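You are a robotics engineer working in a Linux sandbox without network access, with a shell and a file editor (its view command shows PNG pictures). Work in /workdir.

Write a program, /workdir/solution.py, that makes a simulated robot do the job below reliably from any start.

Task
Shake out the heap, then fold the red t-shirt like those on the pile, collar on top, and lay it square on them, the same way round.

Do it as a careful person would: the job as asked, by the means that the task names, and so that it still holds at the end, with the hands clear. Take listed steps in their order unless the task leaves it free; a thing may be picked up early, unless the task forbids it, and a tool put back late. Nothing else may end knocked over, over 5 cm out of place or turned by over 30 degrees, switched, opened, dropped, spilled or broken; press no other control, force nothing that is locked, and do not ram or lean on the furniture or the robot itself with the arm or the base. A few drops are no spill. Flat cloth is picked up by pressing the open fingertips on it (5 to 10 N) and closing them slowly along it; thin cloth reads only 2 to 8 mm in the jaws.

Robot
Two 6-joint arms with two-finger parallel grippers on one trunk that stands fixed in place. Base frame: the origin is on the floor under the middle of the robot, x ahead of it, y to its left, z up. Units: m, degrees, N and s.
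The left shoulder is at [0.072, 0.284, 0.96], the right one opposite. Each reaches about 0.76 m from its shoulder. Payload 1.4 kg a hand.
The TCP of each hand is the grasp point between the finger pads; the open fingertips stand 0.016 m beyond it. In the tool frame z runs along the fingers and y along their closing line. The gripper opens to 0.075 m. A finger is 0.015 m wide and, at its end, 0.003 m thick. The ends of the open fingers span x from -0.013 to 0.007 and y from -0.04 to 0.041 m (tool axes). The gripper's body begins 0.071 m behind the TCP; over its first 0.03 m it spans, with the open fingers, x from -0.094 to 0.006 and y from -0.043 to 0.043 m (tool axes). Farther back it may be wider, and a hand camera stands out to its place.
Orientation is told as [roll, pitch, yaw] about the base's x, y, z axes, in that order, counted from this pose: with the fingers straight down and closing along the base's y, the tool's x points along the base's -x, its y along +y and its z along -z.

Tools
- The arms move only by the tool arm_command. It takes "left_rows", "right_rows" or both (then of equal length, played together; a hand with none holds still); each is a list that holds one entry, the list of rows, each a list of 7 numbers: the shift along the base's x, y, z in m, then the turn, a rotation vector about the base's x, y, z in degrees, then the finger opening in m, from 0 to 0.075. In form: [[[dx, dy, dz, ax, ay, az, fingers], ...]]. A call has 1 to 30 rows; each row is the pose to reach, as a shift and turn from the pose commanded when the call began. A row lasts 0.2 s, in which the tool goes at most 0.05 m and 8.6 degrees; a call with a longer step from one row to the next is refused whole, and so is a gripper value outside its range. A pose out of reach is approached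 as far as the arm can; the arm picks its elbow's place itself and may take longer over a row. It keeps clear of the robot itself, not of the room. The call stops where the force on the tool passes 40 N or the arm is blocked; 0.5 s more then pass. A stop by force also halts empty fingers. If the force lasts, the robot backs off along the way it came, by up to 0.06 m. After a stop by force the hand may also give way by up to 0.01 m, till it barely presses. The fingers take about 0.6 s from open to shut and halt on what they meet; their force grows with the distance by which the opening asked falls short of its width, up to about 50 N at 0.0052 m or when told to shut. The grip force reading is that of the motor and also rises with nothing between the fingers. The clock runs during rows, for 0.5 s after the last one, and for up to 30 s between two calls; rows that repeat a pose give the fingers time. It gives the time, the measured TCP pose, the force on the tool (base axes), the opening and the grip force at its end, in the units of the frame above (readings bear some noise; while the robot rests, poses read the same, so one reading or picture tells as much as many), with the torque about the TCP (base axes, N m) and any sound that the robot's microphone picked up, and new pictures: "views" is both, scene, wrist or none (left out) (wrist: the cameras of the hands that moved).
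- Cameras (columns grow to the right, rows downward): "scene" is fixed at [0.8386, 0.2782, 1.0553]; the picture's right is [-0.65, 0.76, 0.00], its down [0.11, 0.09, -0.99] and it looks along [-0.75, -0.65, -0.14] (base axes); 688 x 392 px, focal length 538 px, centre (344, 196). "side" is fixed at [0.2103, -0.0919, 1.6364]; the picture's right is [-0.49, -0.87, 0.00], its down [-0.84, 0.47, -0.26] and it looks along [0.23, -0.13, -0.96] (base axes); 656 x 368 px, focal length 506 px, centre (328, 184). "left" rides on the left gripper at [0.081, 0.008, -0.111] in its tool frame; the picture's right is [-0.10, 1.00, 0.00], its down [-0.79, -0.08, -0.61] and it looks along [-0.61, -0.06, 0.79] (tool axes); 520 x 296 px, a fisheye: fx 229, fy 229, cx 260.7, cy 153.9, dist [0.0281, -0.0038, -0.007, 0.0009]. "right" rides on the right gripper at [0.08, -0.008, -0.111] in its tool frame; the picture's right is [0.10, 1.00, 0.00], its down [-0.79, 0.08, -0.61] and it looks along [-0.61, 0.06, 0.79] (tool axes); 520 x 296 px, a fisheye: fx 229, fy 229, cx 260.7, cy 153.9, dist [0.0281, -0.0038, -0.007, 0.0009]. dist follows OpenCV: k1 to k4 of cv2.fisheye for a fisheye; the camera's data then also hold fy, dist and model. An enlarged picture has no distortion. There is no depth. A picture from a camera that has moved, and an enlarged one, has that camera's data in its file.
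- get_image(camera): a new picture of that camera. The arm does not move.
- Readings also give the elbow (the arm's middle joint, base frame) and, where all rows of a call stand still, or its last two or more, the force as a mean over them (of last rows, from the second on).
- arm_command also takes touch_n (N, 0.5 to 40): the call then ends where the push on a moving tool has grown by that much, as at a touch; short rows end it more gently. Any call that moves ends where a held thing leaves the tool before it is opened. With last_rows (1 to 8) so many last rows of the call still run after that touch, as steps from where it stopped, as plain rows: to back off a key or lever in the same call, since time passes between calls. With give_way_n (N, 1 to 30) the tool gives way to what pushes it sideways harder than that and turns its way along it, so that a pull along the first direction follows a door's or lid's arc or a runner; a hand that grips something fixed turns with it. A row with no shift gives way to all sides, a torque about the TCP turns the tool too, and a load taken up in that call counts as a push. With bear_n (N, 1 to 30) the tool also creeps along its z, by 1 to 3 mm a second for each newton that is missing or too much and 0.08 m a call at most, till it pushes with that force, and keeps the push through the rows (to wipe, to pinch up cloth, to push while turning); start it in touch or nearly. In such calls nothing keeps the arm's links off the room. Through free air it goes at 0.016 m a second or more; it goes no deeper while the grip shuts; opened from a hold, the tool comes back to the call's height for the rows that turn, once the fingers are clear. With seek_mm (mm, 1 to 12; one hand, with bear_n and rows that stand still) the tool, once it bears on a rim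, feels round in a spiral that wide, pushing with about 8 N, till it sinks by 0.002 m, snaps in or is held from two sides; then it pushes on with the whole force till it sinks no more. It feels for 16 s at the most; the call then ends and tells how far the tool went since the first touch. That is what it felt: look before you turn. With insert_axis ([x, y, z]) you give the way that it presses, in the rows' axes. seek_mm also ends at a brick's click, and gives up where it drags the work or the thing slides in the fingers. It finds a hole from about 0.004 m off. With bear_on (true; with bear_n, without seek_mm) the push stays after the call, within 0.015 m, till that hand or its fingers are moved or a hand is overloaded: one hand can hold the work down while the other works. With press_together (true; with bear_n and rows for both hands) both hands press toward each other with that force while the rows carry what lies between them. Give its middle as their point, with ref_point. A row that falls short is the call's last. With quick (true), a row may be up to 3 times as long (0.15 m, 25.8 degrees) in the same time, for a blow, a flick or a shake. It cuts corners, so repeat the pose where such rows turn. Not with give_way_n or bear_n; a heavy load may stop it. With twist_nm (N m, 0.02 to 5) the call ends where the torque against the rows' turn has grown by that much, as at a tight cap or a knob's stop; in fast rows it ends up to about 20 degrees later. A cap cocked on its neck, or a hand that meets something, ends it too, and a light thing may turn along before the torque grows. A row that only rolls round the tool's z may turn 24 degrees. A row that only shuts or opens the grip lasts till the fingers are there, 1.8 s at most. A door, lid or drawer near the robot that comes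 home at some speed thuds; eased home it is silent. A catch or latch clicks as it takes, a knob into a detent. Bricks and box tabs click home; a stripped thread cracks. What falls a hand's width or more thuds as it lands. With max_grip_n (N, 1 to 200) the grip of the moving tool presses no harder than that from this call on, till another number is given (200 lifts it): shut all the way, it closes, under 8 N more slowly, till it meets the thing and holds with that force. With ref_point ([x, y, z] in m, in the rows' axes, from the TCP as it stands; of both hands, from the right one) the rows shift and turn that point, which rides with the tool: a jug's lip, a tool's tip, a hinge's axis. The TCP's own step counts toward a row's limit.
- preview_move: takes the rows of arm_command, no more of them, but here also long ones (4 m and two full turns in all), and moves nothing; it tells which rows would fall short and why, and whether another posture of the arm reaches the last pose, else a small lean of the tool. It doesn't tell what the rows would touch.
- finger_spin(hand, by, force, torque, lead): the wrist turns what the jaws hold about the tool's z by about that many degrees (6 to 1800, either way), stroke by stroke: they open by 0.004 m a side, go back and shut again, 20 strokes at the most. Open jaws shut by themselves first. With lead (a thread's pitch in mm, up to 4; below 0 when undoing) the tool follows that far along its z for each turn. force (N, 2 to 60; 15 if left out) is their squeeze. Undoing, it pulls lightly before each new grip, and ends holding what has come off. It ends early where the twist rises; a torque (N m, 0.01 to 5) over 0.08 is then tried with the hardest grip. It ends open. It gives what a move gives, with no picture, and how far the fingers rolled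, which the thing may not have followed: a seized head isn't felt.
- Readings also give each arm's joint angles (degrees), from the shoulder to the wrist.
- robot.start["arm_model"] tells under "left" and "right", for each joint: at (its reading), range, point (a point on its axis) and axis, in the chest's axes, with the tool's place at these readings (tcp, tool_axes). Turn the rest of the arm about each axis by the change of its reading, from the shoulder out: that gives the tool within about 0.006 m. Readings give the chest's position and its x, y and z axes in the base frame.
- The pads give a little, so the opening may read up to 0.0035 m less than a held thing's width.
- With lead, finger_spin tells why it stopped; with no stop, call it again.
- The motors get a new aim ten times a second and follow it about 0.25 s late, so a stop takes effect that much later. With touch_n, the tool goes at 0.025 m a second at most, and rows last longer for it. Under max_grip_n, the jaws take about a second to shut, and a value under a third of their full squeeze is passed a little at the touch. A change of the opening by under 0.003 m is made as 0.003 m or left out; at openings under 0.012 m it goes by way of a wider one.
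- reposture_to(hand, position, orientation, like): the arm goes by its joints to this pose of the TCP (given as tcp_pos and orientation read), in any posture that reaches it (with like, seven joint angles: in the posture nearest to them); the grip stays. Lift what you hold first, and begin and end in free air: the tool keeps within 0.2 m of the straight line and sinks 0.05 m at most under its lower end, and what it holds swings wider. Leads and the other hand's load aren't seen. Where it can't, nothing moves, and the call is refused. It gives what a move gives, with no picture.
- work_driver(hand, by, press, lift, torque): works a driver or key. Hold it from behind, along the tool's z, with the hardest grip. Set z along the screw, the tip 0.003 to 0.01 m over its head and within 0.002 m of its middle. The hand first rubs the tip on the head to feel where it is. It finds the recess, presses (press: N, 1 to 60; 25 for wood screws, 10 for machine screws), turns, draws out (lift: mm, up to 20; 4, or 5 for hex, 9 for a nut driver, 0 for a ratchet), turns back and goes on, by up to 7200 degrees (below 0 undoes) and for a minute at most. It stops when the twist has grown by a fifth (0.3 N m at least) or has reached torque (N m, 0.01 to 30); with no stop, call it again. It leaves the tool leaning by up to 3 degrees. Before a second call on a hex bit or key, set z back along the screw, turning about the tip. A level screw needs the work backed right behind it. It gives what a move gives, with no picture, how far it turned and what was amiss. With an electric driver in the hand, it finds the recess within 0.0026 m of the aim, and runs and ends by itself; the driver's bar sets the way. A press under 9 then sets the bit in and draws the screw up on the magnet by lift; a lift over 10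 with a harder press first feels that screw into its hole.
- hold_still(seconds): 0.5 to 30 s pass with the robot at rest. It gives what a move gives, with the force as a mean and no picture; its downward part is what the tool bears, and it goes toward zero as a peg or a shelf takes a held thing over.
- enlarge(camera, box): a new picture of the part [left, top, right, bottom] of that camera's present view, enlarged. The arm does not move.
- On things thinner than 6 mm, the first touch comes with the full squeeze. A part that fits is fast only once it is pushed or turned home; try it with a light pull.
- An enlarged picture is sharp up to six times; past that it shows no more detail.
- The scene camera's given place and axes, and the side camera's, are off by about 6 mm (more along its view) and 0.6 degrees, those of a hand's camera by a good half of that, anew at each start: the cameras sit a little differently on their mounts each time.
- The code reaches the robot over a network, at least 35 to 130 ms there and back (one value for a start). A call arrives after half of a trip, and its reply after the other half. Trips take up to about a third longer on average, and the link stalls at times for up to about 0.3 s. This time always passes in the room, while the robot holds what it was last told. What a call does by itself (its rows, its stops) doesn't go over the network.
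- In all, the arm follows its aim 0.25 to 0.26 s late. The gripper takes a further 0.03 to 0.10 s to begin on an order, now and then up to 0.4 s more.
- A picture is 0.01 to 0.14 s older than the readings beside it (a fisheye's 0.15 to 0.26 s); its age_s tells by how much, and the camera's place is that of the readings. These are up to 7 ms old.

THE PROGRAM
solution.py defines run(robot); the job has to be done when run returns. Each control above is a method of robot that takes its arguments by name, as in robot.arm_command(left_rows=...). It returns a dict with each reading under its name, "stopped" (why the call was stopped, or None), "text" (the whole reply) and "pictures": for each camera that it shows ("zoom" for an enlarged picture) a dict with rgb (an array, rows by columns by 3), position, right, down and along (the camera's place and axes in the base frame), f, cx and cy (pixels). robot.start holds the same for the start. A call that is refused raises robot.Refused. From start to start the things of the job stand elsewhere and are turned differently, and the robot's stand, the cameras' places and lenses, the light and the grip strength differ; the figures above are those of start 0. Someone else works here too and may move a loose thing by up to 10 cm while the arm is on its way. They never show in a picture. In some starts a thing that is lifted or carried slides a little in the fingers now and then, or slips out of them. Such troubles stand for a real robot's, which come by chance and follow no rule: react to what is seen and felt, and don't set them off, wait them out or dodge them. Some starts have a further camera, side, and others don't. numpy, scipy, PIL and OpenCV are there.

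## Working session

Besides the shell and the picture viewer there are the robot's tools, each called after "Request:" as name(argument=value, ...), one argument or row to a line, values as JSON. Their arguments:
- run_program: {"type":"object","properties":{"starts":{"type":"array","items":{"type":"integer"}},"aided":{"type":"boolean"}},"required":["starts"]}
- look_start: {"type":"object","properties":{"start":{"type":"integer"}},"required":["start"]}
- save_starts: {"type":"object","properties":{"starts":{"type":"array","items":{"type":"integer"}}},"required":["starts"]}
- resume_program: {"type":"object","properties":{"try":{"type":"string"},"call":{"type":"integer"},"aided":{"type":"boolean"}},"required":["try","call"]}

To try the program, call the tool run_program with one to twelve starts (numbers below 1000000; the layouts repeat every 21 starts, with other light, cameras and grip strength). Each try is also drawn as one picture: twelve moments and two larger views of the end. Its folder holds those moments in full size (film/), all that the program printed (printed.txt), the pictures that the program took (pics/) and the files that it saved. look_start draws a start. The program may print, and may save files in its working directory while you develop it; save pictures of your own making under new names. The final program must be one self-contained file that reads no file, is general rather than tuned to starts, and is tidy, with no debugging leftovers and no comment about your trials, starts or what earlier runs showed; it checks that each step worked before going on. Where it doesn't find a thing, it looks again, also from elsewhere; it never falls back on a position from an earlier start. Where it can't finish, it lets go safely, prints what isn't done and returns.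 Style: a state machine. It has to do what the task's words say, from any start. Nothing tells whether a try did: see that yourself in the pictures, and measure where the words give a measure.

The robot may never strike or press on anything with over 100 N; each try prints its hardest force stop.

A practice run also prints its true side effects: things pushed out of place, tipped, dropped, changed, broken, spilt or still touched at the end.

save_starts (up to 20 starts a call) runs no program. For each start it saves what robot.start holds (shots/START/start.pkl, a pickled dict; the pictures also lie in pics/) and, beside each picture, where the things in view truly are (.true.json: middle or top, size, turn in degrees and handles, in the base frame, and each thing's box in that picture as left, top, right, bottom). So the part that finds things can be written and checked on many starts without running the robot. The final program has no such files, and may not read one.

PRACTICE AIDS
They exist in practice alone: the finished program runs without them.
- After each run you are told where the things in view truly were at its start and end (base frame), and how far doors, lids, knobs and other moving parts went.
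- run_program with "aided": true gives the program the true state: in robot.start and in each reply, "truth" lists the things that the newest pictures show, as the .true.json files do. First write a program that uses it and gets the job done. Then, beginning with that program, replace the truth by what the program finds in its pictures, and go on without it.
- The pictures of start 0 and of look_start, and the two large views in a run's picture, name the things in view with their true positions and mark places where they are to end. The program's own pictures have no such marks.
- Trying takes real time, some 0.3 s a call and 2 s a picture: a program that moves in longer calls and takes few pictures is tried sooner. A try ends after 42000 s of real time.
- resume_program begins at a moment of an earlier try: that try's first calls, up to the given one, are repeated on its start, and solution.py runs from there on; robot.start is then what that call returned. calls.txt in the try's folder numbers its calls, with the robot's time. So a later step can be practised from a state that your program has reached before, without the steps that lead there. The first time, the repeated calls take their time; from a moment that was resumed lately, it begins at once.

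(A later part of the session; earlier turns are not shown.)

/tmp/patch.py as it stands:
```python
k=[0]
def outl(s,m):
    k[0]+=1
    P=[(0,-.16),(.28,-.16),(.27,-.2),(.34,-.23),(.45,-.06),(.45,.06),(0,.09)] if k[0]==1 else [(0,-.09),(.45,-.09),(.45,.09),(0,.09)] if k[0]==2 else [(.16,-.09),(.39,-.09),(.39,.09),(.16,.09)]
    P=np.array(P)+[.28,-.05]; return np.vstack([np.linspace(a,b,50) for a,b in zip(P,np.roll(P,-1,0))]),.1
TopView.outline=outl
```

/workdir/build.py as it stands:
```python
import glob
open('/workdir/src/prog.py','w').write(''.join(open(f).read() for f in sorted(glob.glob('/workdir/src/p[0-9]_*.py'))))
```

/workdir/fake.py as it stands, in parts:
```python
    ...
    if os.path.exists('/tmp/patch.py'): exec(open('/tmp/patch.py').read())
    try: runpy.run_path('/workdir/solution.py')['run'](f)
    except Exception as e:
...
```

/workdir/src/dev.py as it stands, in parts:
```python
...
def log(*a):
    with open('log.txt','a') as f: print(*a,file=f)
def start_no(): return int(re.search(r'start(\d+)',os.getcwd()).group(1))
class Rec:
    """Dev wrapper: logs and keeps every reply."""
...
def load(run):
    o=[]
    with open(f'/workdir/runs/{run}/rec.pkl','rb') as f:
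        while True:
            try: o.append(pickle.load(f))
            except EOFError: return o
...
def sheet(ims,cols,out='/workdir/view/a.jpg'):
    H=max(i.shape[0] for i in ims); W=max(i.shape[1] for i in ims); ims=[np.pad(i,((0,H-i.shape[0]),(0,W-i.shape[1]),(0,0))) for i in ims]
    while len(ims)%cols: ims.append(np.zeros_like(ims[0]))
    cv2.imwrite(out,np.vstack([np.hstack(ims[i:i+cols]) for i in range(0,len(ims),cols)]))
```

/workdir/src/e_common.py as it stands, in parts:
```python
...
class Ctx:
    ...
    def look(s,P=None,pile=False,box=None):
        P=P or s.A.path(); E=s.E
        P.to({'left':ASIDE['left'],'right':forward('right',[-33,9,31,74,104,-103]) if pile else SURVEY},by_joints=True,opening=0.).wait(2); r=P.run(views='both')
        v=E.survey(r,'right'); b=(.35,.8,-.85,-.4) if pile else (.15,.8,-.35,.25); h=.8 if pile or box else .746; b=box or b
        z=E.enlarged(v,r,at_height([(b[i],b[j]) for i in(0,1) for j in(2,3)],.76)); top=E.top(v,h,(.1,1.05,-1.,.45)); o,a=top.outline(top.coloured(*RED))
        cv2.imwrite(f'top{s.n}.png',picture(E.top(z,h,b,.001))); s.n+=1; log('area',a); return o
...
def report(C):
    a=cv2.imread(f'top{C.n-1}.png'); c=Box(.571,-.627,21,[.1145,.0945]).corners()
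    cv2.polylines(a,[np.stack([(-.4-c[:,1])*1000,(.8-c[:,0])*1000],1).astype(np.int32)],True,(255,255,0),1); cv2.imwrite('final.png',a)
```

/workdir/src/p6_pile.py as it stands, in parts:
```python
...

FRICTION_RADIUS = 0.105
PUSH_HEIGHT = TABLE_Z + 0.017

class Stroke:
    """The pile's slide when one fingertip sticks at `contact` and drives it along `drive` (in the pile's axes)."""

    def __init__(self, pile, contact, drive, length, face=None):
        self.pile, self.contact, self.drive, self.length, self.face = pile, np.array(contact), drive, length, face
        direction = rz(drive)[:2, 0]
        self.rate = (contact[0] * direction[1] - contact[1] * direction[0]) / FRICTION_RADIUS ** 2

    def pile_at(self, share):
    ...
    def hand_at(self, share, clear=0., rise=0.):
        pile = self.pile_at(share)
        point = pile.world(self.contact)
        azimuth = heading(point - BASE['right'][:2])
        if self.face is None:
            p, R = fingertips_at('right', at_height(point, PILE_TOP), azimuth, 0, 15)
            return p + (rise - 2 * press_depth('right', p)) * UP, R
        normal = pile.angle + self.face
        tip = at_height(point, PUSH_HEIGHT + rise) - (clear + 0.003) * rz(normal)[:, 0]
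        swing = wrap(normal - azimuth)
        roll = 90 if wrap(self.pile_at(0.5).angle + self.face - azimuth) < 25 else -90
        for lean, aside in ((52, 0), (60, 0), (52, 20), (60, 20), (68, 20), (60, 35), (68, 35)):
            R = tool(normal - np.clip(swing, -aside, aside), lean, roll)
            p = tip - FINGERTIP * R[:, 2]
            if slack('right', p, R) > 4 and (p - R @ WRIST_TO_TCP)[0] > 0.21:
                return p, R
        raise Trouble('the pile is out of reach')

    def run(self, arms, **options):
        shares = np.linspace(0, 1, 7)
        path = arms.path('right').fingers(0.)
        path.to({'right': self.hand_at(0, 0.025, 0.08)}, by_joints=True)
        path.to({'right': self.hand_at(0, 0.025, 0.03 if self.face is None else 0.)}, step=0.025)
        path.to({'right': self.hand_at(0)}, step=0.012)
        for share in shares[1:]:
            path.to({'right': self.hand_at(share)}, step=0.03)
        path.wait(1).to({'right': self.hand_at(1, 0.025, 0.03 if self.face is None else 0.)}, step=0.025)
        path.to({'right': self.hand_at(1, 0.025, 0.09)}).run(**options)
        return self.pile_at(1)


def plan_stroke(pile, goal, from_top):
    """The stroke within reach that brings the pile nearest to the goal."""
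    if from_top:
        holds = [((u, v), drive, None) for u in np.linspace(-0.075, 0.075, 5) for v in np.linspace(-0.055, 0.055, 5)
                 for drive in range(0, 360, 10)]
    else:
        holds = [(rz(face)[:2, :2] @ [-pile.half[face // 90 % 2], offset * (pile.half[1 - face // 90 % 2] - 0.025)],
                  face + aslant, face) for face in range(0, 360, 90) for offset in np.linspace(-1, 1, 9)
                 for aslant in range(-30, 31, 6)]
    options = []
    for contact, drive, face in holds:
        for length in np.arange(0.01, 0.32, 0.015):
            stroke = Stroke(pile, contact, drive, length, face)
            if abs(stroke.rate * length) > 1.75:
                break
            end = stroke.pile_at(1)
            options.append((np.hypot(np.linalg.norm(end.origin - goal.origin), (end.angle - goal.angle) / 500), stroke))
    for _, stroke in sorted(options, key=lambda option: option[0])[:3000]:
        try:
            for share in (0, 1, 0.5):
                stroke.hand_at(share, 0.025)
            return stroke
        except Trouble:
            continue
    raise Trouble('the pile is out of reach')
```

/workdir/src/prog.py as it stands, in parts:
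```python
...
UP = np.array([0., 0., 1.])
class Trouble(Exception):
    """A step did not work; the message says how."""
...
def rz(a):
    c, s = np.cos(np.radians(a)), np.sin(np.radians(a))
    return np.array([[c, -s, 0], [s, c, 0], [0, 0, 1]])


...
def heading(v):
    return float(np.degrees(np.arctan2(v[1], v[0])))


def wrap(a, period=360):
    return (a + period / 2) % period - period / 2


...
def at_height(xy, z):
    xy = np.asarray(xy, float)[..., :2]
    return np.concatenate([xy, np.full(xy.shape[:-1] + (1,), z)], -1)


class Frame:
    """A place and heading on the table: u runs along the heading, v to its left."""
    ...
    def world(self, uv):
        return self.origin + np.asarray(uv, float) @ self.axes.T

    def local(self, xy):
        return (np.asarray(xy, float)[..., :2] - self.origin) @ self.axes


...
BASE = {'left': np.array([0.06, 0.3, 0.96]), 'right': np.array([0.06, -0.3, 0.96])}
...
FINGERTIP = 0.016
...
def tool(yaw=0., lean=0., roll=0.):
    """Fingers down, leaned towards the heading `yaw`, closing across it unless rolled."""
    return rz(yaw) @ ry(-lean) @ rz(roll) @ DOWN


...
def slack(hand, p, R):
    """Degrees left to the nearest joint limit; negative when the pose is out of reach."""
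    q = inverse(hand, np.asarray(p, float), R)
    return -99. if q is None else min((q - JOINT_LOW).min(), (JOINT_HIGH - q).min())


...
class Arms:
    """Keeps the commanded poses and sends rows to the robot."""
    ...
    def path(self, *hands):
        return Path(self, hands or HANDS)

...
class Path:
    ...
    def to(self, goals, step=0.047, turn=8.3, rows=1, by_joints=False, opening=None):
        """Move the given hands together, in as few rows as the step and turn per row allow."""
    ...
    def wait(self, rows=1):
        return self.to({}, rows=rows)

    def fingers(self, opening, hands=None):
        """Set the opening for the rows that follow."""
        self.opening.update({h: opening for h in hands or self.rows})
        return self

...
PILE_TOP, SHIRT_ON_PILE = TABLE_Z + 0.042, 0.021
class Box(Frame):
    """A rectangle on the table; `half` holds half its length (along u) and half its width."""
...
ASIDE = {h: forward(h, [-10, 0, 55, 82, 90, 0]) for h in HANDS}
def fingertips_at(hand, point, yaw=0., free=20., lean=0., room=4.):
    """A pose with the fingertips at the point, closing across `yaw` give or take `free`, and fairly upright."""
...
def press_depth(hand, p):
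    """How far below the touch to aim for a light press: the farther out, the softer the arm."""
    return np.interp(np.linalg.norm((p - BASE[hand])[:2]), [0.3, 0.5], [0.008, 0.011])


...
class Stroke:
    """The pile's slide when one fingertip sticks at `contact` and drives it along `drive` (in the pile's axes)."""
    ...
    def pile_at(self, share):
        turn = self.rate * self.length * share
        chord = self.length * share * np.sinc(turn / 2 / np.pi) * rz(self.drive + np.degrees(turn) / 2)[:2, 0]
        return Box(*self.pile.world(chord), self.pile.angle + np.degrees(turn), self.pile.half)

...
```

```bash
cd /workdir && rm -f view/a.jpg; grep -v "^area" runs/022_start13/log.txt | cut -c1-190; python3 - <<'EOF'
import sys; sys.path.insert(0,'/workdir/src')
from dev import *
L=load('022_start13'); ims=[cv2.imread('/workdir/runs/022_start13/'+f) for f in('top1.png','final.png')]
for n,_,_,r in L:
    if 'scene' in r.get('pictures',{}) and 8<=n<=13: ims.append(cv2.resize(r['pictures']['scene']['rgb'][:,60:560,::-1].copy(),(450,353)))
sheet(ims,3)
EOF
```

```text
#1 t175.8 5s | l [0.371 0.355 1.21 ] F[-2 -2 -4] w0.0 g37 
#2 t183.1 14s | r [ 0.52  -0.708  0.797] F[0 1 3] w0.0 g39 
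#3 t188.1 16s | r [ 0.391 -0.405  0.866] F[-2  0 -1] w0.0 g40 
stroke [ 0.571 -0.627] 21 [-0.075 -0.055] 150 0.22 None pred [ 0.467 -0.463] -76 true ([0.478, -0.463, 0.771], -66.0) ([0.463, -0.487, 0.75], -60.0)
#4 t195.7 35s | r [ 0.372 -0.248  0.795] F[ 2 -2  1] w0.0 g40 
#5 t196.9 16s | r [ 0.366 -0.242  0.867] F[ 1  0 -3] w0.0 g39 
stroke [ 0.478 -0.463] -66 [ 0.075 -0.055] 210 0.22 None pred [ 0.46  -0.269] -163 true ([0.457, -0.253, 0.771], 219.0) ([0.432, -0.246, 0.75], 225.0)
#6 t202.9 36s | r [ 0.532 -0.343  0.86 ] F[ 2  0 -2] w0.0 g39 
stroke [ 0.457 -0.253] -141 [-0.075  0.055] 60 0.055 None pred [ 0.453 -0.307] -167 true ([0.454, -0.302, 0.771], 192.0) ([0.43, -0.288, 0.75], 198.0)
#7 t208.4 11s | l [0.371 0.356 1.21 ] F[-1  0 -1] w0.0 g36 | r [ 0.314 -0.121  1.333] F[1 0 3] w0.0 g40 
     truth [[0.643, -0.051, 0.745], [0.619, -0.071, 0.745], [0.527, -0.049, 0.754], [0.541, -0.104, 0.757]] [0.643, -0.058, 0.742] 0.26 0.788
#9 t212.2 7s | l [0.456 0.085 0.868] F[-4  1  0] w50.4 g0 | r [ 0.439 -0.184  0.872] F[-4  0  1] w50.4 g0 
#10 t221.7 196s | l [0.453 0.034 0.775] F[ 0  0 -4] w5.2 g52 | r [ 0.439 -0.136  0.778] F[ 0  0 -2] w3.6 g51 
miss []
#11 t223.9 91s | l [0.518 0.025 1.022] F[ 8 -3  3] w5.2 g51 | r [ 0.506 -0.138  1.029] F[ 1  0 -1] w3.6 g51 
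     truth [[0.529, -0.017, 0.826], [0.527, -0.11, 0.858], [0.513, -0.044, 0.919], [0.511, -0.102, 0.898]] [0.502, -0.047, 0.804] 0.08 1.046
#12 t227.1 83s | l [ 0.293 -0.246  0.984] F[ 3 -8  0] w5.2 g51 | r [ 0.313 -0.409  0.992] F[0 0 2] w3.6 g50 
     truth [[0.32, -0.298, 0.783], [0.369, -0.4, 0.84], [0.317, -0.327, 0.87], [0.331, -0.386, 0.862]] [0.304, -0.348, 0.77] 0.1 1.001
#13 t232.3 188s | l [ 0.526 -0.199  0.821] F[ 4 -4  0] w4.8 g51 | r [ 0.56  -0.362  0.821] F[-4  1  0] w3.2 g51 
     truth [[0.38, -0.267, 0.792], [0.45, -0.382, 0.788], [0.438, -0.307, 0.792], [0.443, -0.355, 0.795]] [0.351, -0.311, 0.784] 0.27 0.841
#14 t238.2 99s | l [0.377 0.353 1.205] F[ 0  0 -1] w0.0 g39 | r [ 0.309 -0.123  1.333] F[ 1 -1  2] w0.0 g40 
     truth [[0.379, -0.268, 0.792], [0.449, -0.382, 0.788], [0.438, -0.307, 0.792], [0.442, -0.355, 0.795]] [0.35, -0.312, 0.784] 0.3 0.825
#16 t245.6 65s | r [ 0.339 -0.273  0.766] F[ 1  2 -2] w0.0 g40 
#17 t248.8 73s | r [ 0.35  -0.466  0.857] F[ 0  2 -3] w0.0 g39 
stroke [ 0.454 -0.302] -168 [ 0.067 -0.09 ] 60 0.13 90 pred [ 0.489 -0.419] -98 true ([0.493, -0.351, 0.771], 257.0) ([0.467, -0.366, 0.75], 264.0)
#18 t255.8 97s | r [ 0.382 -0.362  0.766] F[ 2  3 -3] w0.0 g39 
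#19 t259.6 75s | r [ 0.356 -0.596  0.855] F[ 2 -2 -2] w0.0 g39 
stroke [ 0.493 -0.351] -103 [-0.115  0.   ] -30 0.31 0 pred [ 0.508 -0.628] -11 true ([0.505, -0.48, 0.771], -25.0) ([0.502, -0.49, 0.75], -28.0)
#20 t266.5 112s | r [ 0.439 -0.527  0.766] F[ 1  2 -1] w0.0 g39 
#21 t268.6 36s | r [ 0.437 -0.542  0.853] F[-1  0 -1] w0.0 g40 
stroke [ 0.505 -0.48 ] -25 [-0.089  0.09 ] 294 0.175 270 pred [ 0.562 -0.641] 16 true ([0.591, -0.638, 0.771], -9.0) ([0.583, -0.648, 0.75], -13.0)
#22 t272.2 8s | l [0.376 0.354 1.207] F[ 0  0 -1] w0.0 g39 | r [ 0.337 -0.578  1.367] F[ 0  2 -4] w0.0 g39 
     truth [[0.631, -0.688, 0.786], [0.606, -0.548, 0.786], [0.602, -0.634, 0.792], [0.602, -0.578, 0.797]] [0.661, -0.647, 0.783] 0.27 0.829
```

View /workdir/view/a.jpg

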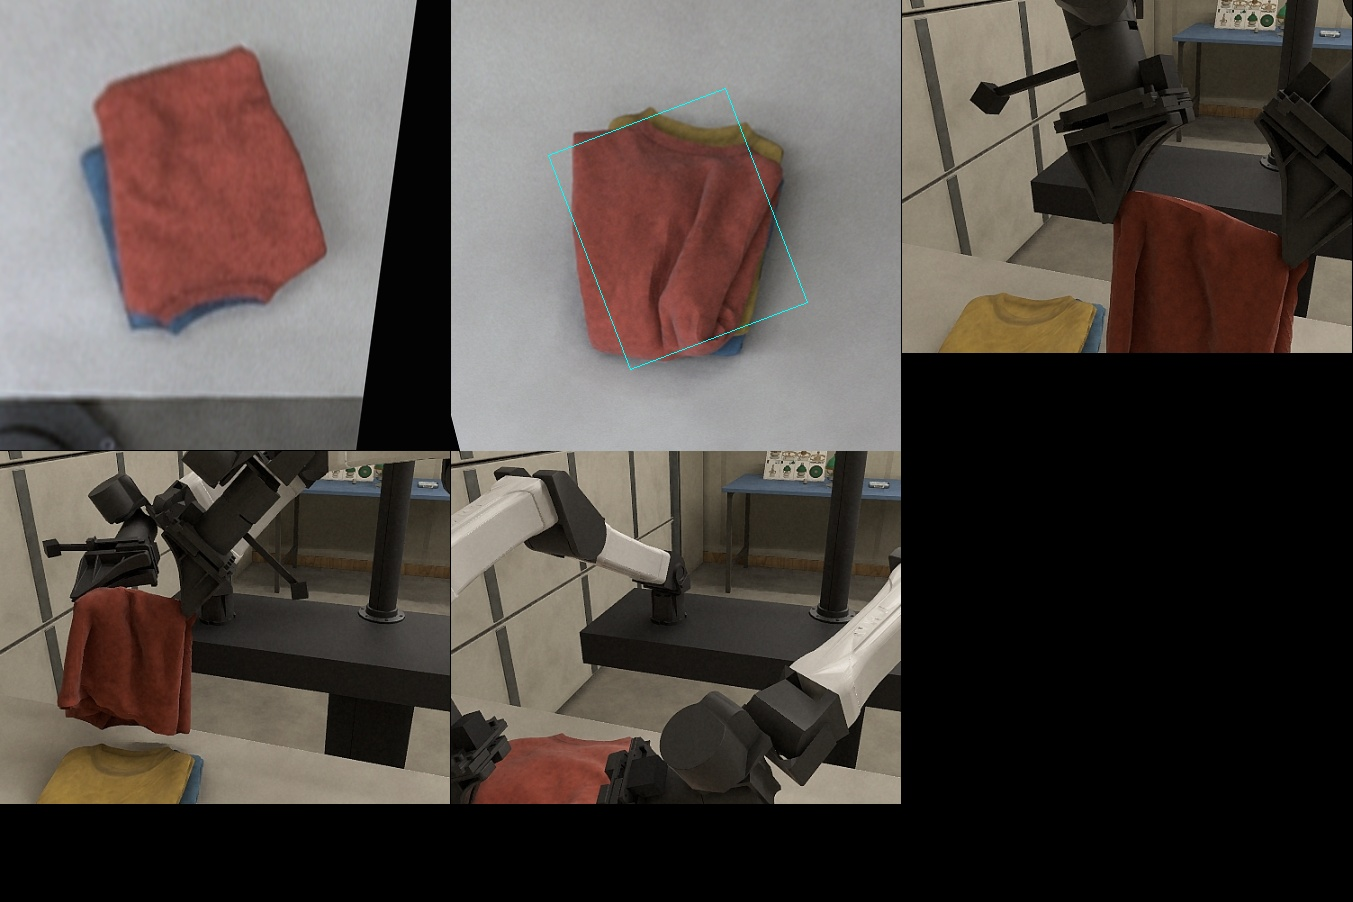

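```bash
cd /workdir && cp solution.py exp/e4.py
rm -f view/a.jpg; python3 - <<'EOF'
import sys,glob; sys.path.insert(0,'/workdir/src')
from dev import *
L=load('022_start13'); ims=[]
for n in(17,19,21): ims.append(L[n][3]['pictures']['right']['rgb'][...,::-1].copy())
F=sorted(glob.glob('/workdir/runs/022_start13/film/*')); print([f.split('/')[-1] for f in F])
for f in F[-5:-2]:
    a=cv2.imread(f); ims.append(cv2.resize(a,(520,int(520*a.shape[0]/a.shape[1]))))
sheet(ims,3)
EOF
```

```text
['00_170s.png', '01_173s.png', '02_183s.png', '03_196s.png', '04_208s.png', '05_222s.png', '06_227s.png', '07_232s.png', '08_238s.png', '09_256s.png', '10_272s.png', '11_272s.png']
```

View /workdir/view/a.jpg

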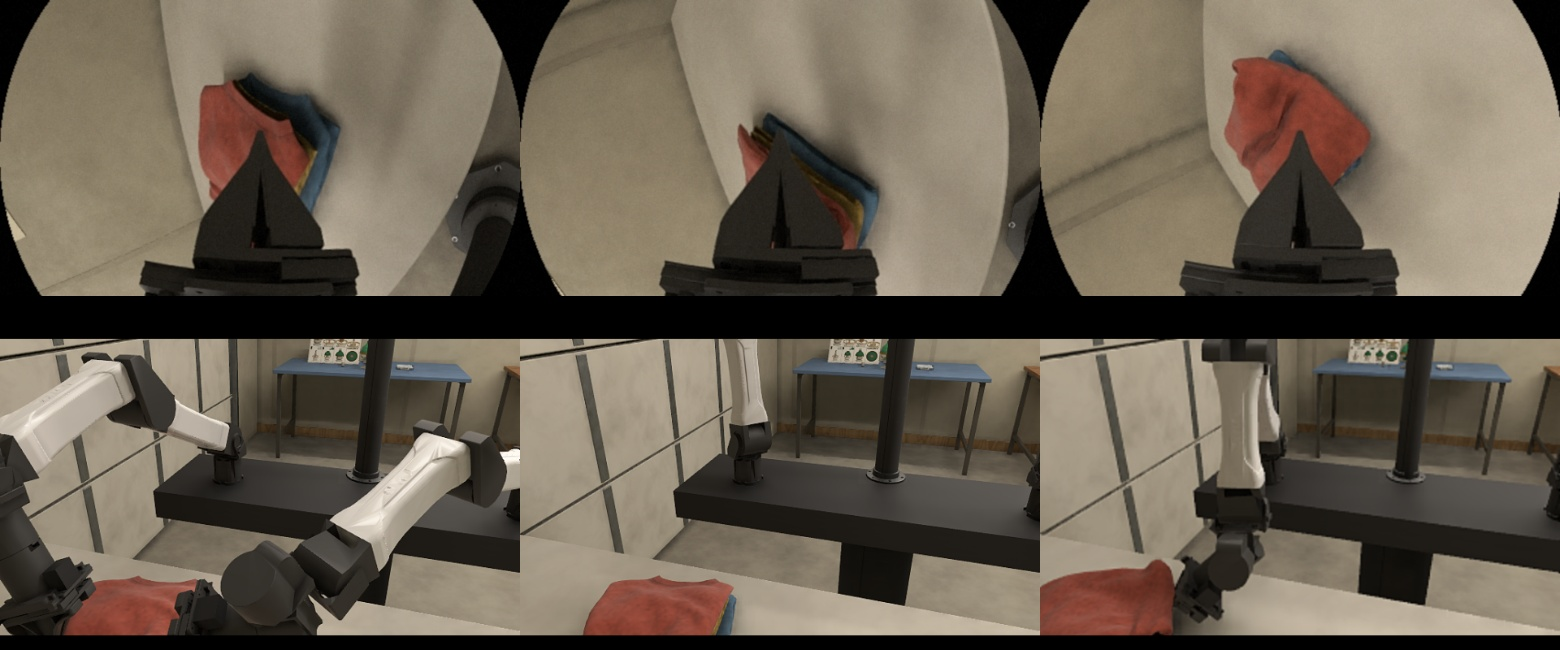

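```bash
cd /workdir && cat > solution.py <<'EOF'
import sys; sys.path.insert(0,'/workdir/src')
from dev import *
from prog import *
def run(robot):
    robot=Rec(robot); A=Arms(robot); h='right'; k=start_no()//21
    depth=(.008,.022,.045)[k%3]; scale=(1,.7)[k//3%2]; step=(.03,.015)[k//6%2]
    pile=Box(.571,-.627,21,[.1145,.09]); out=[]
    def state():
        t=robot.T.get('folded yellow t-shirt'); b=robot.T.get('folded blue t-shirt'); F=Frame(*b['centre'][:2],b['yaw']+90)
        return (F.local(t['centre'])*1000).round().astype(int).tolist()+[int(wrap(t['yaw']-b['yaw'])),t['tilt']]
    def hand(S,s,dz):
        pt=S.pile_at(s).world(S.contact); p,R=fingertips_at(h,at_height(pt,PILE_TOP),heading(pt-BASE[h][:2]),0,15); return {h:(p+dz*UP,R)}
    for c,drive,L in(((-.075,-.055),150,.19),((.075,-.055),20,.12),((0,-.055),-30,.1)):
        S=Stroke(pile,np.array(c)*scale,drive,L); P=A.path(h).fingers(0.)
        P.to(hand(S,0,.07),by_joints=True).to(hand(S,0,.012),step=.025).to(hand(S,0,-depth),step=.012).wait(1); r=P.run(views='wrist'); o=[r['right_force'][2],state()]
        for a in(1/6,2/6): P.to(hand(S,a,-depth),step=step)
        P.run(views='wrist'); o.append(state())
        for a in(3/6,4/6,5/6,1): P.to(hand(S,a,-depth),step=step)
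        P.wait(1).to(hand(S,1,.06),step=.02).run(views='wrist'); o.append(state()); p=S.pile_at(1); t=robot.T['folded yellow t-shirt']
        pile=Box(*t['centre'][:2],p.angle+wrap(t['yaw']+90-p.angle,180),p.half); log('RES',depth,scale,step,*o,'err',((pile.origin-p.origin)*1000).round(),round(pile.angle-p.angle),'of',round(p.angle-S.pile.angle))
EOF
python3 - <<'EOF'
import sys; sys.path.insert(0,'/workdir/src')
from dev import *
from prog import *
for scale in(1,.7):
  pile=Box(.571,-.627,21,[.1145,.09])
  for c,drive,L in(((-.075,-.055),150,.19),((.075,-.055),20,.12),((0,-.055),-30,.1)):
    S=Stroke(pile,np.array(c)*scale,drive,L); pile=S.pile_at(1); print(pile.origin,pile.angle,[round(np.linalg.norm(S.pile_at(s).world(S.contact)-BASE['right'][:2]),2) for s in(0,.5,1)])
EOF
```

```text
[ 0.462 -0.492] -63.059614981850984 [np.float64(0.61), np.float64(0.46), np.float64(0.35)]
[ 0.572 -0.53 ] -14.831626185544927 [np.float64(0.48), np.float64(0.57), np.float64(0.65)]
[ 0.656 -0.583] 9.921916057882477 [np.float64(0.57), np.float64(0.63), np.float64(0.69)]
[ 0.429 -0.514] -37.841730487295685 [np.float64(0.61), np.float64(0.49), np.float64(0.37)]
[ 0.547 -0.516] -4.082138329881445 [np.float64(0.48), np.float64(0.54), np.float64(0.6)]
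[ 0.637 -0.559] 13.245341240517739 [np.float64(0.55), np.float64(0.6), np.float64(0.66)]
```

```bash
cd /workdir && sed -i 's/((.075,-.055),20,.12),((0,-.055),-30,.1)/((.075,-.055),0,.08),((0,-.055),-40,.07)/' solution.py
```

```text
(no output)
```

Request:
run_program(
  starts=[13,34,55,76,97,118,139,160,181],
  aided=true,
)

```text
start 13: the program ran to its end; ended at 21 s after 9 calls; force stops 0; side effects: kids pile was pushed out of place; kids pile was pushed out of place; picture: runs/023_start13/film.png
truly, at the start (base frame, m): red t-shirt middle [0.356, -0.263, 0.774], its own corners (two of the hem, then the upper outer ends) [[0.29, -0.264, 0.742], [0.337, -0.267, 0.742], [0.385, -0.357, 0.741], [0.307, -0.19, 0.741]], the middle of its top edge [0.429, -0.263, 0.747], 19% lying open; cardboard flat middle [0.487, 0.104, 0.767], turned -97.0 degrees
truly, at the end (base frame, m): red t-shirt middle [0.356, -0.263, 0.774], its own corners (two of the hem, then the upper outer ends) [[0.29, -0.264, 0.742], [0.337, -0.267, 0.742], [0.385, -0.357, 0.741], [0.307, -0.19, 0.741]], the middle of its top edge [0.429, -0.263, 0.747], 19% lying open; folded yellow t-shirt middle [0.381, -0.617, 0.769], turned -137.0 degrees; folded blue t-shirt middle [0.504, -0.62, 0.75], turned -98.0 degrees; cardboard flat middle [0.487, 0.104, 0.767], turned -97.0 degrees

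start 34: the program ran to its end; ended at 21 s after 9 calls; force stops 0; side effects: kids pile was pushed out of place; picture: runs/023_start34/film.png
truly, at the start (base frame, m): red t-shirt middle [0.356, -0.263, 0.774], its own corners (two of the hem, then the upper outer ends) [[0.29, -0.264, 0.742], [0.337, -0.267, 0.742], [0.385, -0.357, 0.741], [0.307, -0.191, 0.741]], the middle of its top edge [0.429, -0.263, 0.747], 19% lying open; cardboard flat middle [0.487, 0.104, 0.767], turned -97.0 degrees
truly, at the end (base frame, m): red t-shirt middle [0.356, -0.263, 0.774], its own corners (two of the hem, then the upper outer ends) [[0.29, -0.264, 0.742], [0.337, -0.267, 0.742], [0.385, -0.357, 0.741], [0.307, -0.191, 0.741]], the middle of its top edge [0.429, -0.263, 0.747], 19% lying open; folded yellow t-shirt middle [0.543, -0.626, 0.771], turned -117.0 degrees; folded blue t-shirt middle [0.537, -0.627, 0.75], turned -119.0 degrees; cardboard flat middle [0.487, 0.104, 0.767], turned -97.0 degrees

start 55: the program ran to its end; ended at 24 s after 9 calls; force stops 0; side effects: kids pile was pushed out of place; picture: runs/023_start55/film.png
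truly, at the start (base frame, m): red t-shirt middle [0.356, -0.263, 0.774], its own corners (two of the hem, then the upper outer ends) [[0.29, -0.264, 0.742], [0.337, -0.267, 0.742], [0.385, -0.357, 0.741], [0.307, -0.19, 0.741]], the middle of its top edge [0.429, -0.263, 0.747], 19% lying open; cardboard flat middle [0.487, 0.104, 0.767], turned -97.0 degrees
truly, at the end (base frame, m): red t-shirt middle [0.356, -0.263, 0.774], its own corners (two of the hem, then the upper outer ends) [[0.29, -0.264, 0.742], [0.337, -0.267, 0.742], [0.385, -0.357, 0.741], [0.307, -0.19, 0.741]], the middle of its top edge [0.429, -0.263, 0.747], 19% lying open; folded yellow t-shirt middle [0.609, -0.574, 0.771], turned -116.0 degrees; folded blue t-shirt middle [0.602, -0.575, 0.75], turned -119.0 degrees; cardboard flat middle [0.487, 0.104, 0.767], turned -97.0 degrees

start 76: the program ran to its end; ended at 21 s after 9 calls; force stops 0; side effects: kids pile was pushed out of place; picture: runs/023_start76/film.png
truly, at the start (base frame, m): red t-shirt middle [0.356, -0.263, 0.774], its own corners (two of the hem, then the upper outer ends) [[0.29, -0.264, 0.742], [0.337, -0.267, 0.742], [0.385, -0.357, 0.741], [0.307, -0.191, 0.741]], the middle of its top edge [0.429, -0.263, 0.747], 19% lying open; cardboard flat middle [0.487, 0.104, 0.767], turned -97.0 degrees
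truly, at the end (base frame, m): red t-shirt middle [0.356, -0.263, 0.774], its own corners (two of the hem, then the upper outer ends) [[0.29, -0.264, 0.742], [0.337, -0.267, 0.742], [0.385, -0.357, 0.741], [0.307, -0.191, 0.741]], the middle of its top edge [0.429, -0.263, 0.747], 19% lying open; folded yellow t-shirt middle [0.505, -0.591, 0.771], turned -99.0 degrees; folded blue t-shirt middle [0.5, -0.603, 0.75], turned -102.0 degrees; cardboard flat middle [0.487, 0.104, 0.767], turned -97.0 degrees

start 97: the program ran to its end; ended at 22 s after 9 calls; force stops 0; side effects: kids pile was pushed out of place; picture: runs/023_start97/film.png
truly, at the start (base frame, m): red t-shirt middle [0.356, -0.263, 0.774], its own corners (two of the hem, then the upper outer ends) [[0.29, -0.264, 0.742], [0.337, -0.267, 0.742], [0.385, -0.357, 0.741], [0.307, -0.19, 0.741]], the middle of its top edge [0.429, -0.263, 0.747], 19% lying open; cardboard flat middle [0.487, 0.104, 0.767], turned -97.0 degrees
truly, at the end (base frame, m): red t-shirt middle [0.356, -0.263, 0.774], its own corners (two of the hem, then the upper outer ends) [[0.29, -0.264, 0.742], [0.337, -0.267, 0.742], [0.385, -0.357, 0.741], [0.307, -0.19, 0.741]], the middle of its top edge [0.429, -0.263, 0.747], 19% lying open; folded yellow t-shirt middle [0.549, -0.585, 0.771], turned -97.0 degrees; folded blue t-shirt middle [0.545, -0.599, 0.75], turned -100.0 degrees; cardboard flat middle [0.487, 0.104, 0.767], turned -97.0 degrees

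start 118: the program ran to its end; ended at 23 s after 9 calls; force stops 0; side effects: kids pile was pushed out of place; picture: runs/023_start118/film.png
truly, at the start (base frame, m): red t-shirt middle [0.356, -0.263, 0.774], its own corners (two of the hem, then the upper outer ends) [[0.29, -0.264, 0.742], [0.337, -0.267, 0.742], [0.385, -0.357, 0.741], [0.307, -0.19, 0.741]], the middle of its top edge [0.429, -0.263, 0.747], 19% lying open; cardboard flat middle [0.487, 0.104, 0.767], turned -97.0 degrees
truly, at the end (base frame, m): red t-shirt middle [0.356, -0.263, 0.774], its own corners (two of the hem, then the upper outer ends) [[0.29, -0.264, 0.742], [0.337, -0.267, 0.742], [0.385, -0.357, 0.741], [0.307, -0.19, 0.741]], the middle of its top edge [0.429, -0.263, 0.747], 19% lying open; folded yellow t-shirt middle [0.575, -0.534, 0.771], turned -93.0 degrees; folded blue t-shirt middle [0.572, -0.545, 0.75], turned -95.0 degrees; cardboard flat middle [0.487, 0.104, 0.767], turned -97.0 degrees

start 139: the program ran to its end; ended at 24 s after 9 calls; force stops 0; side effects: kids pile was pushed out of place; picture: runs/023_start139/film.png
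truly, at the start (base frame, m): red t-shirt middle [0.356, -0.263, 0.774], its own corners (two of the hem, then the upper outer ends) [[0.29, -0.264, 0.742], [0.337, -0.267, 0.742], [0.385, -0.357, 0.741], [0.307, -0.191, 0.741]], the middle of its top edge [0.429, -0.263, 0.747], 19% lying open; cardboard flat middle [0.487, 0.104, 0.767], turned -97.0 degrees; folded yellow t-shirt middle [0.571, -0.627, 0.771], turned -69.0 degrees
truly, at the end (base frame, m): red t-shirt middle [0.356, -0.263, 0.774], its own corners (two of the hem, then the upper outer ends) [[0.29, -0.264, 0.742], [0.337, -0.267, 0.742], [0.385, -0.357, 0.741], [0.307, -0.191, 0.741]], the middle of its top edge [0.429, -0.263, 0.747], 19% lying open; folded yellow t-shirt middle [0.493, -0.622, 0.771], turned -116.0 degrees; folded blue t-shirt middle [0.485, -0.622, 0.75], turned -119.0 degrees; cardboard flat middle [0.487, 0.104, 0.767], turned -97.0 degrees

start 160: the program ran to its end; ended at 25 s after 9 calls; force stops 0; side effects: kids pile was pushed out of place; picture: runs/023_start160/film.png
truly, at the start (base frame, m): red t-shirt middle [0.356, -0.263, 0.774], its own corners (two of the hem, then the upper outer ends) [[0.29, -0.264, 0.742], [0.337, -0.267, 0.742], [0.385, -0.357, 0.741], [0.307, -0.19, 0.741]], the middle of its top edge [0.429, -0.263, 0.747], 19% lying open; cardboard flat middle [0.487, 0.104, 0.767], turned -97.0 degrees
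truly, at the end (base frame, m): red t-shirt middle [0.356, -0.263, 0.774], its own corners (two of the hem, then the upper outer ends) [[0.29, -0.264, 0.742], [0.337, -0.267, 0.742], [0.385, -0.357, 0.741], [0.307, -0.19, 0.741]], the middle of its top edge [0.429, -0.263, 0.747], 19% lying open; folded yellow t-shirt middle [0.54, -0.632, 0.771], turned -116.0 degrees; folded blue t-shirt middle [0.533, -0.633, 0.75], turned -118.0 degrees; cardboard flat middle [0.487, 0.104, 0.767], turned -97.0 degrees

start 181: the program ran to its end; ended at 27 s after 9 calls; force stops 0; side effects: kids pile was pushed out of place; picture: runs/023_start181/film.png
truly, at the start (base frame, m): red t-shirt middle [0.356, -0.263, 0.774], its own corners (two of the hem, then the upper outer ends) [[0.29, -0.264, 0.742], [0.337, -0.267, 0.742], [0.385, -0.357, 0.741], [0.307, -0.191, 0.741]], the middle of its top edge [0.429, -0.263, 0.747], 19% lying open; cardboard flat middle [0.487, 0.104, 0.767], turned -97.0 degrees; folded yellow t-shirt middle [0.571, -0.627, 0.771], turned -69.0 degrees
truly, at the end (base frame, m): red t-shirt middle [0.357, -0.262, 0.774], its own corners (two of the hem, then the upper outer ends) [[0.29, -0.264, 0.742], [0.337, -0.267, 0.742], [0.387, -0.338, 0.741], [0.307, -0.191, 0.741]], the middle of its top edge [0.43, -0.261, 0.746], 18% lying open; folded yellow t-shirt middle [0.631, -0.479, 0.771], turned -93.0 degrees; folded blue t-shirt middle [0.629, -0.49, 0.75], turned -96.0 degrees; cardboard flat middle [0.487, 0.104, 0.767], turned -97.0 degrees
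```

```bash
cd /workdir; for s in 13 34 55 76 97 118 139 160 181; do grep RES runs/023_start$s/log.txt | tr -d ','; done
```

```text
RES 0.008 1 0.03 0.9 [0 6 3 0] [-24 9 -15 0] [-99 5 -74 0] err [-55. -59.] -35 of -84
RES 0.008 1 0.03 1.4 [-100 6 -73 4] [-113 2 -56 10] [-123 -11 -43 8] err [-32.  18.] 23 of 23
RES 0.008 1 0.03 1.2 [-123 -11 -43 8] [-122 -14 -40 8] [-122 -14 -39 8] err [-6. 64.] -10 of 15
RES 0.022 1 0.03 3.7 [0 7 2 0] [1 12 3 0] [2 11 2 0] err [ 4. -9.] 0 of -84
RES 0.022 1 0.03 5.4 [2 11 2 0] [3 11 2 0] [5 7 2 0] err [-2. -5.] 1 of 23
RES 0.022 1 0.03 5.8 [5 7 2 0] [4 7 2 0] [5 4 2 0] err [8. 8.] -3 of 15
RES 0.045 1 0.03 8.1 [2 9 2 0] [-1 6 3 0] [5 8 3 0] err [23. 22.] 21 of -84
RES 0.045 1 0.03 11.3 [5 8 3 0] [5 7 3 0] [5 4 2 0] err [ 8. -5.] -10 of 23
RES 0.045 1 0.03 12.3 [6 5 3 0] [6 6 3 0] [6 4 3 0] err [15.  2.] -12 of 15
RES 0.008 0.7 0.03 1.4 [0 6 3 0] [-2 8 2 0] [3 7 2 0] err [  9. -15.] 5 of -59
RES 0.008 0.7 0.03 1.7 [3 7 2 0] [4 6 2 0] [2 9 2 0] err [-28.   1.] 0 of 16
RES 0.008 0.7 0.03 2.4 [2 9 2 0] [2 10 2 0] [2 13 3 0] err [-20.  26.] -3 of 11
RES 0.022 0.7 0.03 3.7 [0 7 3 0] [-2 4 3 0] [5 5 3 0] err [4. 1.] 11 of -59
RES 0.022 0.7 0.03 5.0 [4 5 3 0] [5 4 3 0] [1 11 3 0] err [-7. -3.] -1 of 16
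RES 0.022 0.7 0.03 4.7 [1 11 3 0] [1 12 3 0] [2 14 3 0] err [0. 8.] -6 of 11
RES 0.045 0.7 0.03 8.0 [1 8 3 0] [0 3 2 0] [0 12 3 0] err [ 0. 21.] 28 of -59
RES 0.045 0.7 0.03 14.2 [1 13 3 0] [0 13 3 0] [1 11 3 0] err [-1. -0.] -9 of 16
RES 0.045 0.7 0.03 12.2 [1 11 3 0] [1 11 2 0] [2 11 2 0] err [12.  5.] -11 of 11
RES 0.008 1 0.015 0.1 [0 6 3 0] [-1 14 2 0] [-1 8 2 0] err [ -9. -23.] -6 of -84
RES 0.008 1 0.015 1.0 [-1 8 2 0] [2 11 2 0] [4 8 2 0] err [-18.   7.] 4 of 23
RES 0.008 1 0.015 2.5 [5 8 2 0] [6 7 2 0] [7 4 3 0] err [-4. 20.] 1 of 15
RES 0.022 1 0.015 5.9 [0 7 3 0] [1 13 3 0] [1 10 2 0] err [  6. -13.] -1 of -84
RES 0.022 1 0.015 5.0 [1 10 2 0] [4 10 2 0] [5 7 3 0] err [-8. -4.] 4 of 23
RES 0.022 1 0.015 5.5 [5 7 3 0] [5 7 3 0] [6 4 2 0] err [7. 5.] -4 of 15
RES 0.045 1 0.015 6.6 [2 9 3 0] [-2 1 3 0] [3 7 3 0] err [15. 58.] 46 of -84
RES 0.045 1 0.015 11.9 [3 7 3 0] [1 10 3 0] [1 11 3 0] err [ 4. -1.] -8 of 23
RES 0.045 1 0.015 12.8 [1 11 3 0] [1 10 3 0] [1 11 3 0] err [13.  3.] -16 of 15
```

```bash
cd /workdir
python3 - <<'EOF'
s=open('src/p6_pile.py').read()
s=s.replace("""            p, R = fingertips_at('right', at_height(point, PILE_TOP), azimuth, 0, 15)
            return p + (rise - 2 * press_depth('right', p)) * UP, R
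""","""            depth = np.interp(np.linalg.norm(point - BASE['right'][:2]), [0.33, 0.48, 0.62], [0.018, 0.027, 0.038])
            middle = self.pile_at(0.5)
            roll = pile.angle - azimuth - middle.angle + heading(middle.world(self.contact) - BASE['right'][:2])
            return leaning_tip('right', at_height(point, self.top + (rise - 0.01 if rise else -depth)), azimuth, np.clip(roll, -60, 60))
""").replace("def run(self, arms, **options):\n        shares","def run(self, arms, top=PILE_TOP, **options):\n        self.top = top\n        shares")
s=s.replace("        direction = rz(drive)[:2, 0]\n","        self.top = PILE_TOP\n        direction = rz(drive)[:2, 0]\n")
s=s.replace("class Stroke:","""def leaning_tip(hand, point, yaw, roll):
    for lean in range(10, 56, 2):
        R = tool(yaw, lean, roll)
        p = point - FINGERTIP * R[:, 2]
        if slack(hand, p, R) > 4:
            return p, R
    raise Trouble(f'the {hand} hand cannot reach {np.round(point, 2)}')


class Stroke:""").replace("FRICTION_RADIUS = 0.105","FRICTION_RADIUS = 0.112").replace("np.linspace(-0.075, 0.075, 5) for v in np.linspace(-0.055, 0.055, 5)","np.linspace(-0.07, 0.07, 5) for v in np.linspace(-0.05, 0.05, 5)").replace("step=0.012)","step=0.015)")
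open('src/p6_pile.py','w').write(s)
s=open('exp/e4.py').read()
s=s.replace("def slide(pile,goal,top):","def slide(pile,goal,top,z=PILE_TOP):").replace("S.run(A,views='wrist')","S.run(A,z,views='wrist')")
s=s.replace("C.look(); P=flip_onto","P=flip_onto")
s=s.replace("""    for g in(Frame(.45,-.44,-85),Frame(.48,-.62,10),home): pile=slide(pile,g,False)
""","""    pile=slide(pile,Frame(.44,-.44,-92),True,PILE_TOP+.008); C.look(pile=True,box=(.25,.7,-.65,-.2))
    for g in(Frame(.5,-.6,-5),home): pile=slide(pile,g,True,PILE_TOP+.008)
""")
s=s.replace("Frame(.48,-.47,-82)","Frame(.48,-.48,-72)").replace("    if np.linalg.norm(pile.origin-g.origin)>.025","    if np.linalg.norm(pile.origin-g.origin)>.03")
open('solution.py','w').write(s)
EOF
python3 build.py; python3 fake.py 016_start13:15;  grep stroke /tmp/fake_start13/log.txt | cut -c1-90
```

```text
016_start13:15 t 84 0 [] []
stroke [ 0.571 -0.627] 21 [-0.07 -0.05] 140 0.205 None pred [ 0.471 -0.466] -57 true ([0.5
stroke [ 0.471 -0.466] -57 [ 0.07 -0.05] 210 0.28 None pred [ 0.416 -0.227] -157 true ([0.
stroke [ 0.416 -0.227] -157 [-0.07 -0.05] 130 0.07 None pred [ 0.468 -0.272] -185 true ([0
stroke [ 0.468 -0.272] -185 [ 0.07 -0.05] 50 0.205 None pred [ 0.454 -0.46 ] -104 true ([0
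stroke [ 0.454 -0.46 ] -104 [-0.07 -0.05] 340 0.235 None pred [ 0.468 -0.678] -28 true ([0
stroke [ 0.468 -0.678] -28 [ 0.07 -0.05] 30 0.13 None pred [ 0.583 -0.624] 18 true ([0.571
```

```bash
cd /workdir && cat > src/p6_pile.py <<'EOF'


# ------------------------------------------------------- sliding the pile
#
# One fingertip presses on the pile and tows it. The pile then runs on an arc, whose curvature grows with the
# distance between its middle and the line of the pull. Places of the pile are rows of (x, y, angle).

FRICTION_RADIUS = 0.112
TOW_AREA = np.array([0.072, 0.052])
TOW_REACH = 0.26, 0.675


def turned(vectors, angles):
    c, s = np.cos(np.radians(angles)), np.sin(np.radians(angles))
    return np.stack([c * vectors[..., 0] - s * vectors[..., 1], s * vectors[..., 0] + c * vectors[..., 1]], -1)


def on_arc(start, end, share):
    """The place after this share of the arc from start to end."""
    turn = end[..., 2] - start[..., 2]
    scale = share * np.sinc(share * turn / 360) / np.sinc(turn / 360)
    chord = turned(end[..., :2] - start[..., :2], (share - 1) * turn / 2) * scale[..., None]
    return start + np.concatenate([chord, share * turn[..., None]], -1)


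def tow_holds(start, end, allowed):
    """Where on the pile to press for each arc, and a cost that is infinite where it can't be done."""
    turn = end[..., 2] - start[..., 2]
    course = turned(end[..., :2] - start[..., :2], -start[..., 2] - turn / 2) / np.sinc(turn / 360)[..., None]
    length = np.linalg.norm(course, axis=-1) + 1e-9
    lever = FRICTION_RADIUS ** 2 * np.radians(turn) / length
    ahead = np.linspace(-0.08, 0.08, 9)[:, None]
    course = course / length[..., None]
    holds = ahead[..., None] * course + lever[..., None] * course[..., ::-1] * [1, -1]
    fit = (abs(holds) < TOW_AREA).all(-1) & (abs(turn) < 110)
    for share in (0, 0.33, 0.67, 1):
        place = on_arc(start, end, share)
        reach = np.linalg.norm(place[..., :2] + turned(holds, place[..., 2]) - BASE['right'][:2], axis=-1)
        fit &= (reach > TOW_REACH[0]) & (reach < TOW_REACH[1]) & (share == 0 or allowed(place))
    costs = np.where(fit, length * (1 + 6 * np.maximum(0.03 - ahead, 0)), np.inf)
    best = costs.argmin(0), np.arange(len(turn))
    return holds[best], costs[best]


def plan_tow(start, goal, allowed, tolerance=0.012):
    """The first of the fewest arcs that lead to the goal, as (hold, end), by trying many ways at random."""
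    random = np.random.default_rng(0)
    for arcs in range(1, 5):
        shares = np.linspace(0, 1, arcs + 1)[:, None, None]
        spread = np.array([[0, 0, 0]] + [[0.07, 0.07, 20]] * (arcs - 1) + [[tolerance, tolerance, 300 * tolerance]])
        noise = random.uniform(-1.5, 1.5, (arcs + 1, 8000, 3))
        ways = start + shares * (goal - start) + noise * spread[:, None]
        holds, costs = zip(*[tow_holds(a, b, allowed) for a, b in zip(ways, ways[1:])])
        total = sum(costs) + 0.04 * (noise[-1] ** 2).sum(-1)
        best = total.argmin()
        if np.isfinite(total[best]):
            return holds[0][best], ways[1, best]
    raise Trouble('the pile cannot be slid there')


def tow(arms, hold, start, end, top):
    """Press on the pile at `hold` and lead it along the arc, turning the fingers with it."""
    places = [on_arc(start, end, share) for share in np.linspace(0, 1, 7)]
    points = [Frame(*place).world(hold) for place in places]
    spin = np.array([place[2] - heading(point - BASE['right'][:2]) for place, point in zip(places, points)])

    def hand(i, above=None):
        outward = points[i] - BASE['right'][:2]
        depth = np.interp(np.linalg.norm(outward), [0.33, 0.48, 0.62], [0.018, 0.027, 0.038])
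        for lean in range(10, 60, 2):
            R = tool(heading(outward), lean, np.clip(spin[i] - spin[3], -60, 60))
            p = at_height(points[i], top) - FINGERTIP * R[:, 2]
            if slack('right', p - depth * UP, R) > 4:
                break
        return {'right': (p + (-depth if above is None else above) * UP, R)}

    path = arms.path('right').fingers(0.)
    path.to(hand(0, 0.08), by_joints=True).to(hand(0, 0.012), step=0.025).to(hand(0), step=0.015).wait(1)
    for i in range(1, len(points)):
        path.to(hand(i), step=0.03)
    return path.wait(1).to(hand(-1, 0.02), step=0.02).to(hand(-1, 0.08))
EOF
python3 build.py; python3 - <<'EOF'
s=open('/workdir/exp/e4.py').read()
a=s.index('def run(robot)')
s=s[:a]+'''def run(robot):
    C=Ctx(robot); A=C.A; K=Frame(.436,-.052,-4.5); home=np.array([.571,-.627,21]); pile=home
    def allowed(p):
        c,s=abs(np.cos(np.radians(p[...,2]))),abs(np.sin(np.radians(p[...,2])))
        return (p[...,1]+.115*s+.095*c<fence)&(p[...,0]>C.near+.1)
    def slide(pile,goal,z):
        hold,p=plan_tow(pile,goal,allowed); C.robot.T.pop('folded yellow t-shirt',0); C.robot.T.pop('folded blue t-shirt',0)
        tow(A,hold,pile,p,z).run(views='wrist'); t=C.robot.T.get('folded yellow t-shirt'); b=C.robot.T.get('folded blue t-shirt')
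        log('stroke',pile,hold,'pred',p,'true',t and (t['centre'],t['yaw']+90),b and (b['centre'],b['yaw']+90))
        return np.array([*t['centre'][:2],p[2]+wrap(t['yaw']+90-p[2],180)]) if t and 'fake' not in os.getcwd() else p
    off=lambda g:np.hypot(np.linalg.norm(pile[:2]-g[:2]),(pile[2]-g[2])/400)
    A.path('left').to({'left':ASIDE['left']},by_joints=True).run(); g=np.array([.46,-.275,-182]); fence=-.155
    for i in range(4):
        if off(g)>.03: pile=slide(pile,g,PILE_TOP)
    P=flip_onto(A,K,Frame(*pile)); C.look(P,box=(.2,.65,-.55,-.1)); fence=0
    for i in range(4):
        if off(home)>.03: pile=slide(pile,home,PILE_TOP+.008)
        if i==0: C.look(pile=True,box=(.25,.7,-.65,-.2))
    C.look(pile=True); report(C)
'''
open('/workdir/solution.py','w').write(s)
EOF
time python3 fake.py 016_start13:15;  grep stroke /tmp/fake_start13/log.txt | cut -c1-100
```

```text
016_start13:15 t 89 0 [] []
stroke [ 0.571 -0.627 21.   ] [-0.071 -0.048] pred [  0.544  -0.411 -75.017] true ([0.571, -0.627, 0
stroke [  0.544  -0.411 -75.017] [0.071 0.029] pred [   0.445   -0.444 -112.369] true ([0.571, -0.62
stroke [   0.445   -0.444 -112.369] [ 0.067 -0.052] pred [   0.459   -0.276 -181.773] true ([0.571, 
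stroke [   0.459   -0.276 -181.773] [ 0.067 -0.03 ] pred [   0.441   -0.492 -106.914] true ([0.571, 
stroke [   0.441   -0.492 -106.914] [ 0.064 -0.051] pred [  0.544  -0.588 -53.9  ] true ([0.571, -0.
stroke [  0.544  -0.588 -53.9  ] [-0.071 -0.046] pred [  0.488  -0.688 -14.062] true ([0.571, -0.627
stroke [  0.488  -0.688 -14.062] [ 0.058 -0.046] pred [ 0.568 -0.623 20.048] true ([0.571, -0.627, 0
real	0m5.254s
user	0m5.473s
sys	0m0.325s
```

```bash
cd /workdir && sed -i 's/g=np.array(\[.46,-.275,-182\])/g=np.array([.46,-.275,177])/' solution.py && sed -i 's/abs(turn) < 110/abs(turn) < 125/; s/TOW_AREA = np.array(\[0.072, 0.052\])/TOW_AREA = np.array([0.076, 0.055])/' src/p6_pile.py && python3 build.py && python3 fake.py 016_start13:15;  grep stroke /tmp/fake_start13/log.txt | cut -c1-100
```

```text
016_start13:15 t 71 0 [] []
stroke [ 0.571 -0.627 21.   ] [ 0.074 -0.025] pred [  0.424  -0.426 118.15 ] true ([0.571, -0.627, 0
stroke [  0.424  -0.426 118.15 ] [-0.07  -0.045] pred [  0.459  -0.277 177.426] true ([0.571, -0.627
stroke [  0.459  -0.277 177.426] [-0.064 -0.054] pred [ 0.464 -0.512 77.419] true ([0.571, -0.627, 0
stroke [ 0.464 -0.512 77.419] [ 0.074 -0.028] pred [ 0.57  -0.625 21.125] true ([0.571, -0.627, 0.77
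```

Request:
resume_program(
  try="016_start13",
  call=48,
  aided=true,
)

```text
start 13: the program ran to its end; ended at 269 s after 22 calls; force stops 0; side effects: kids pile was pushed out of place; picture: runs/024_start13/film.png
truly, at the start (base frame, m): red t-shirt middle [0.356, -0.263, 0.774], its own corners (two of the hem, then the upper outer ends) [[0.29, -0.264, 0.742], [0.337, -0.267, 0.742], [0.385, -0.357, 0.741], [0.307, -0.19, 0.741]], the middle of its top edge [0.429, -0.263, 0.747], 19% lying open; cardboard flat middle [0.487, 0.104, 0.767], turned -97.0 degrees
truly, at the end (base frame, m): red t-shirt middle [0.543, -0.663, 0.775], its own corners (two of the hem, then the upper outer ends) [[0.606, -0.705, 0.763], [0.618, -0.632, 0.788], [0.556, -0.68, 0.776], [0.599, -0.666, 0.772]], the middle of its top edge [0.649, -0.71, 0.757], 23% lying open
```

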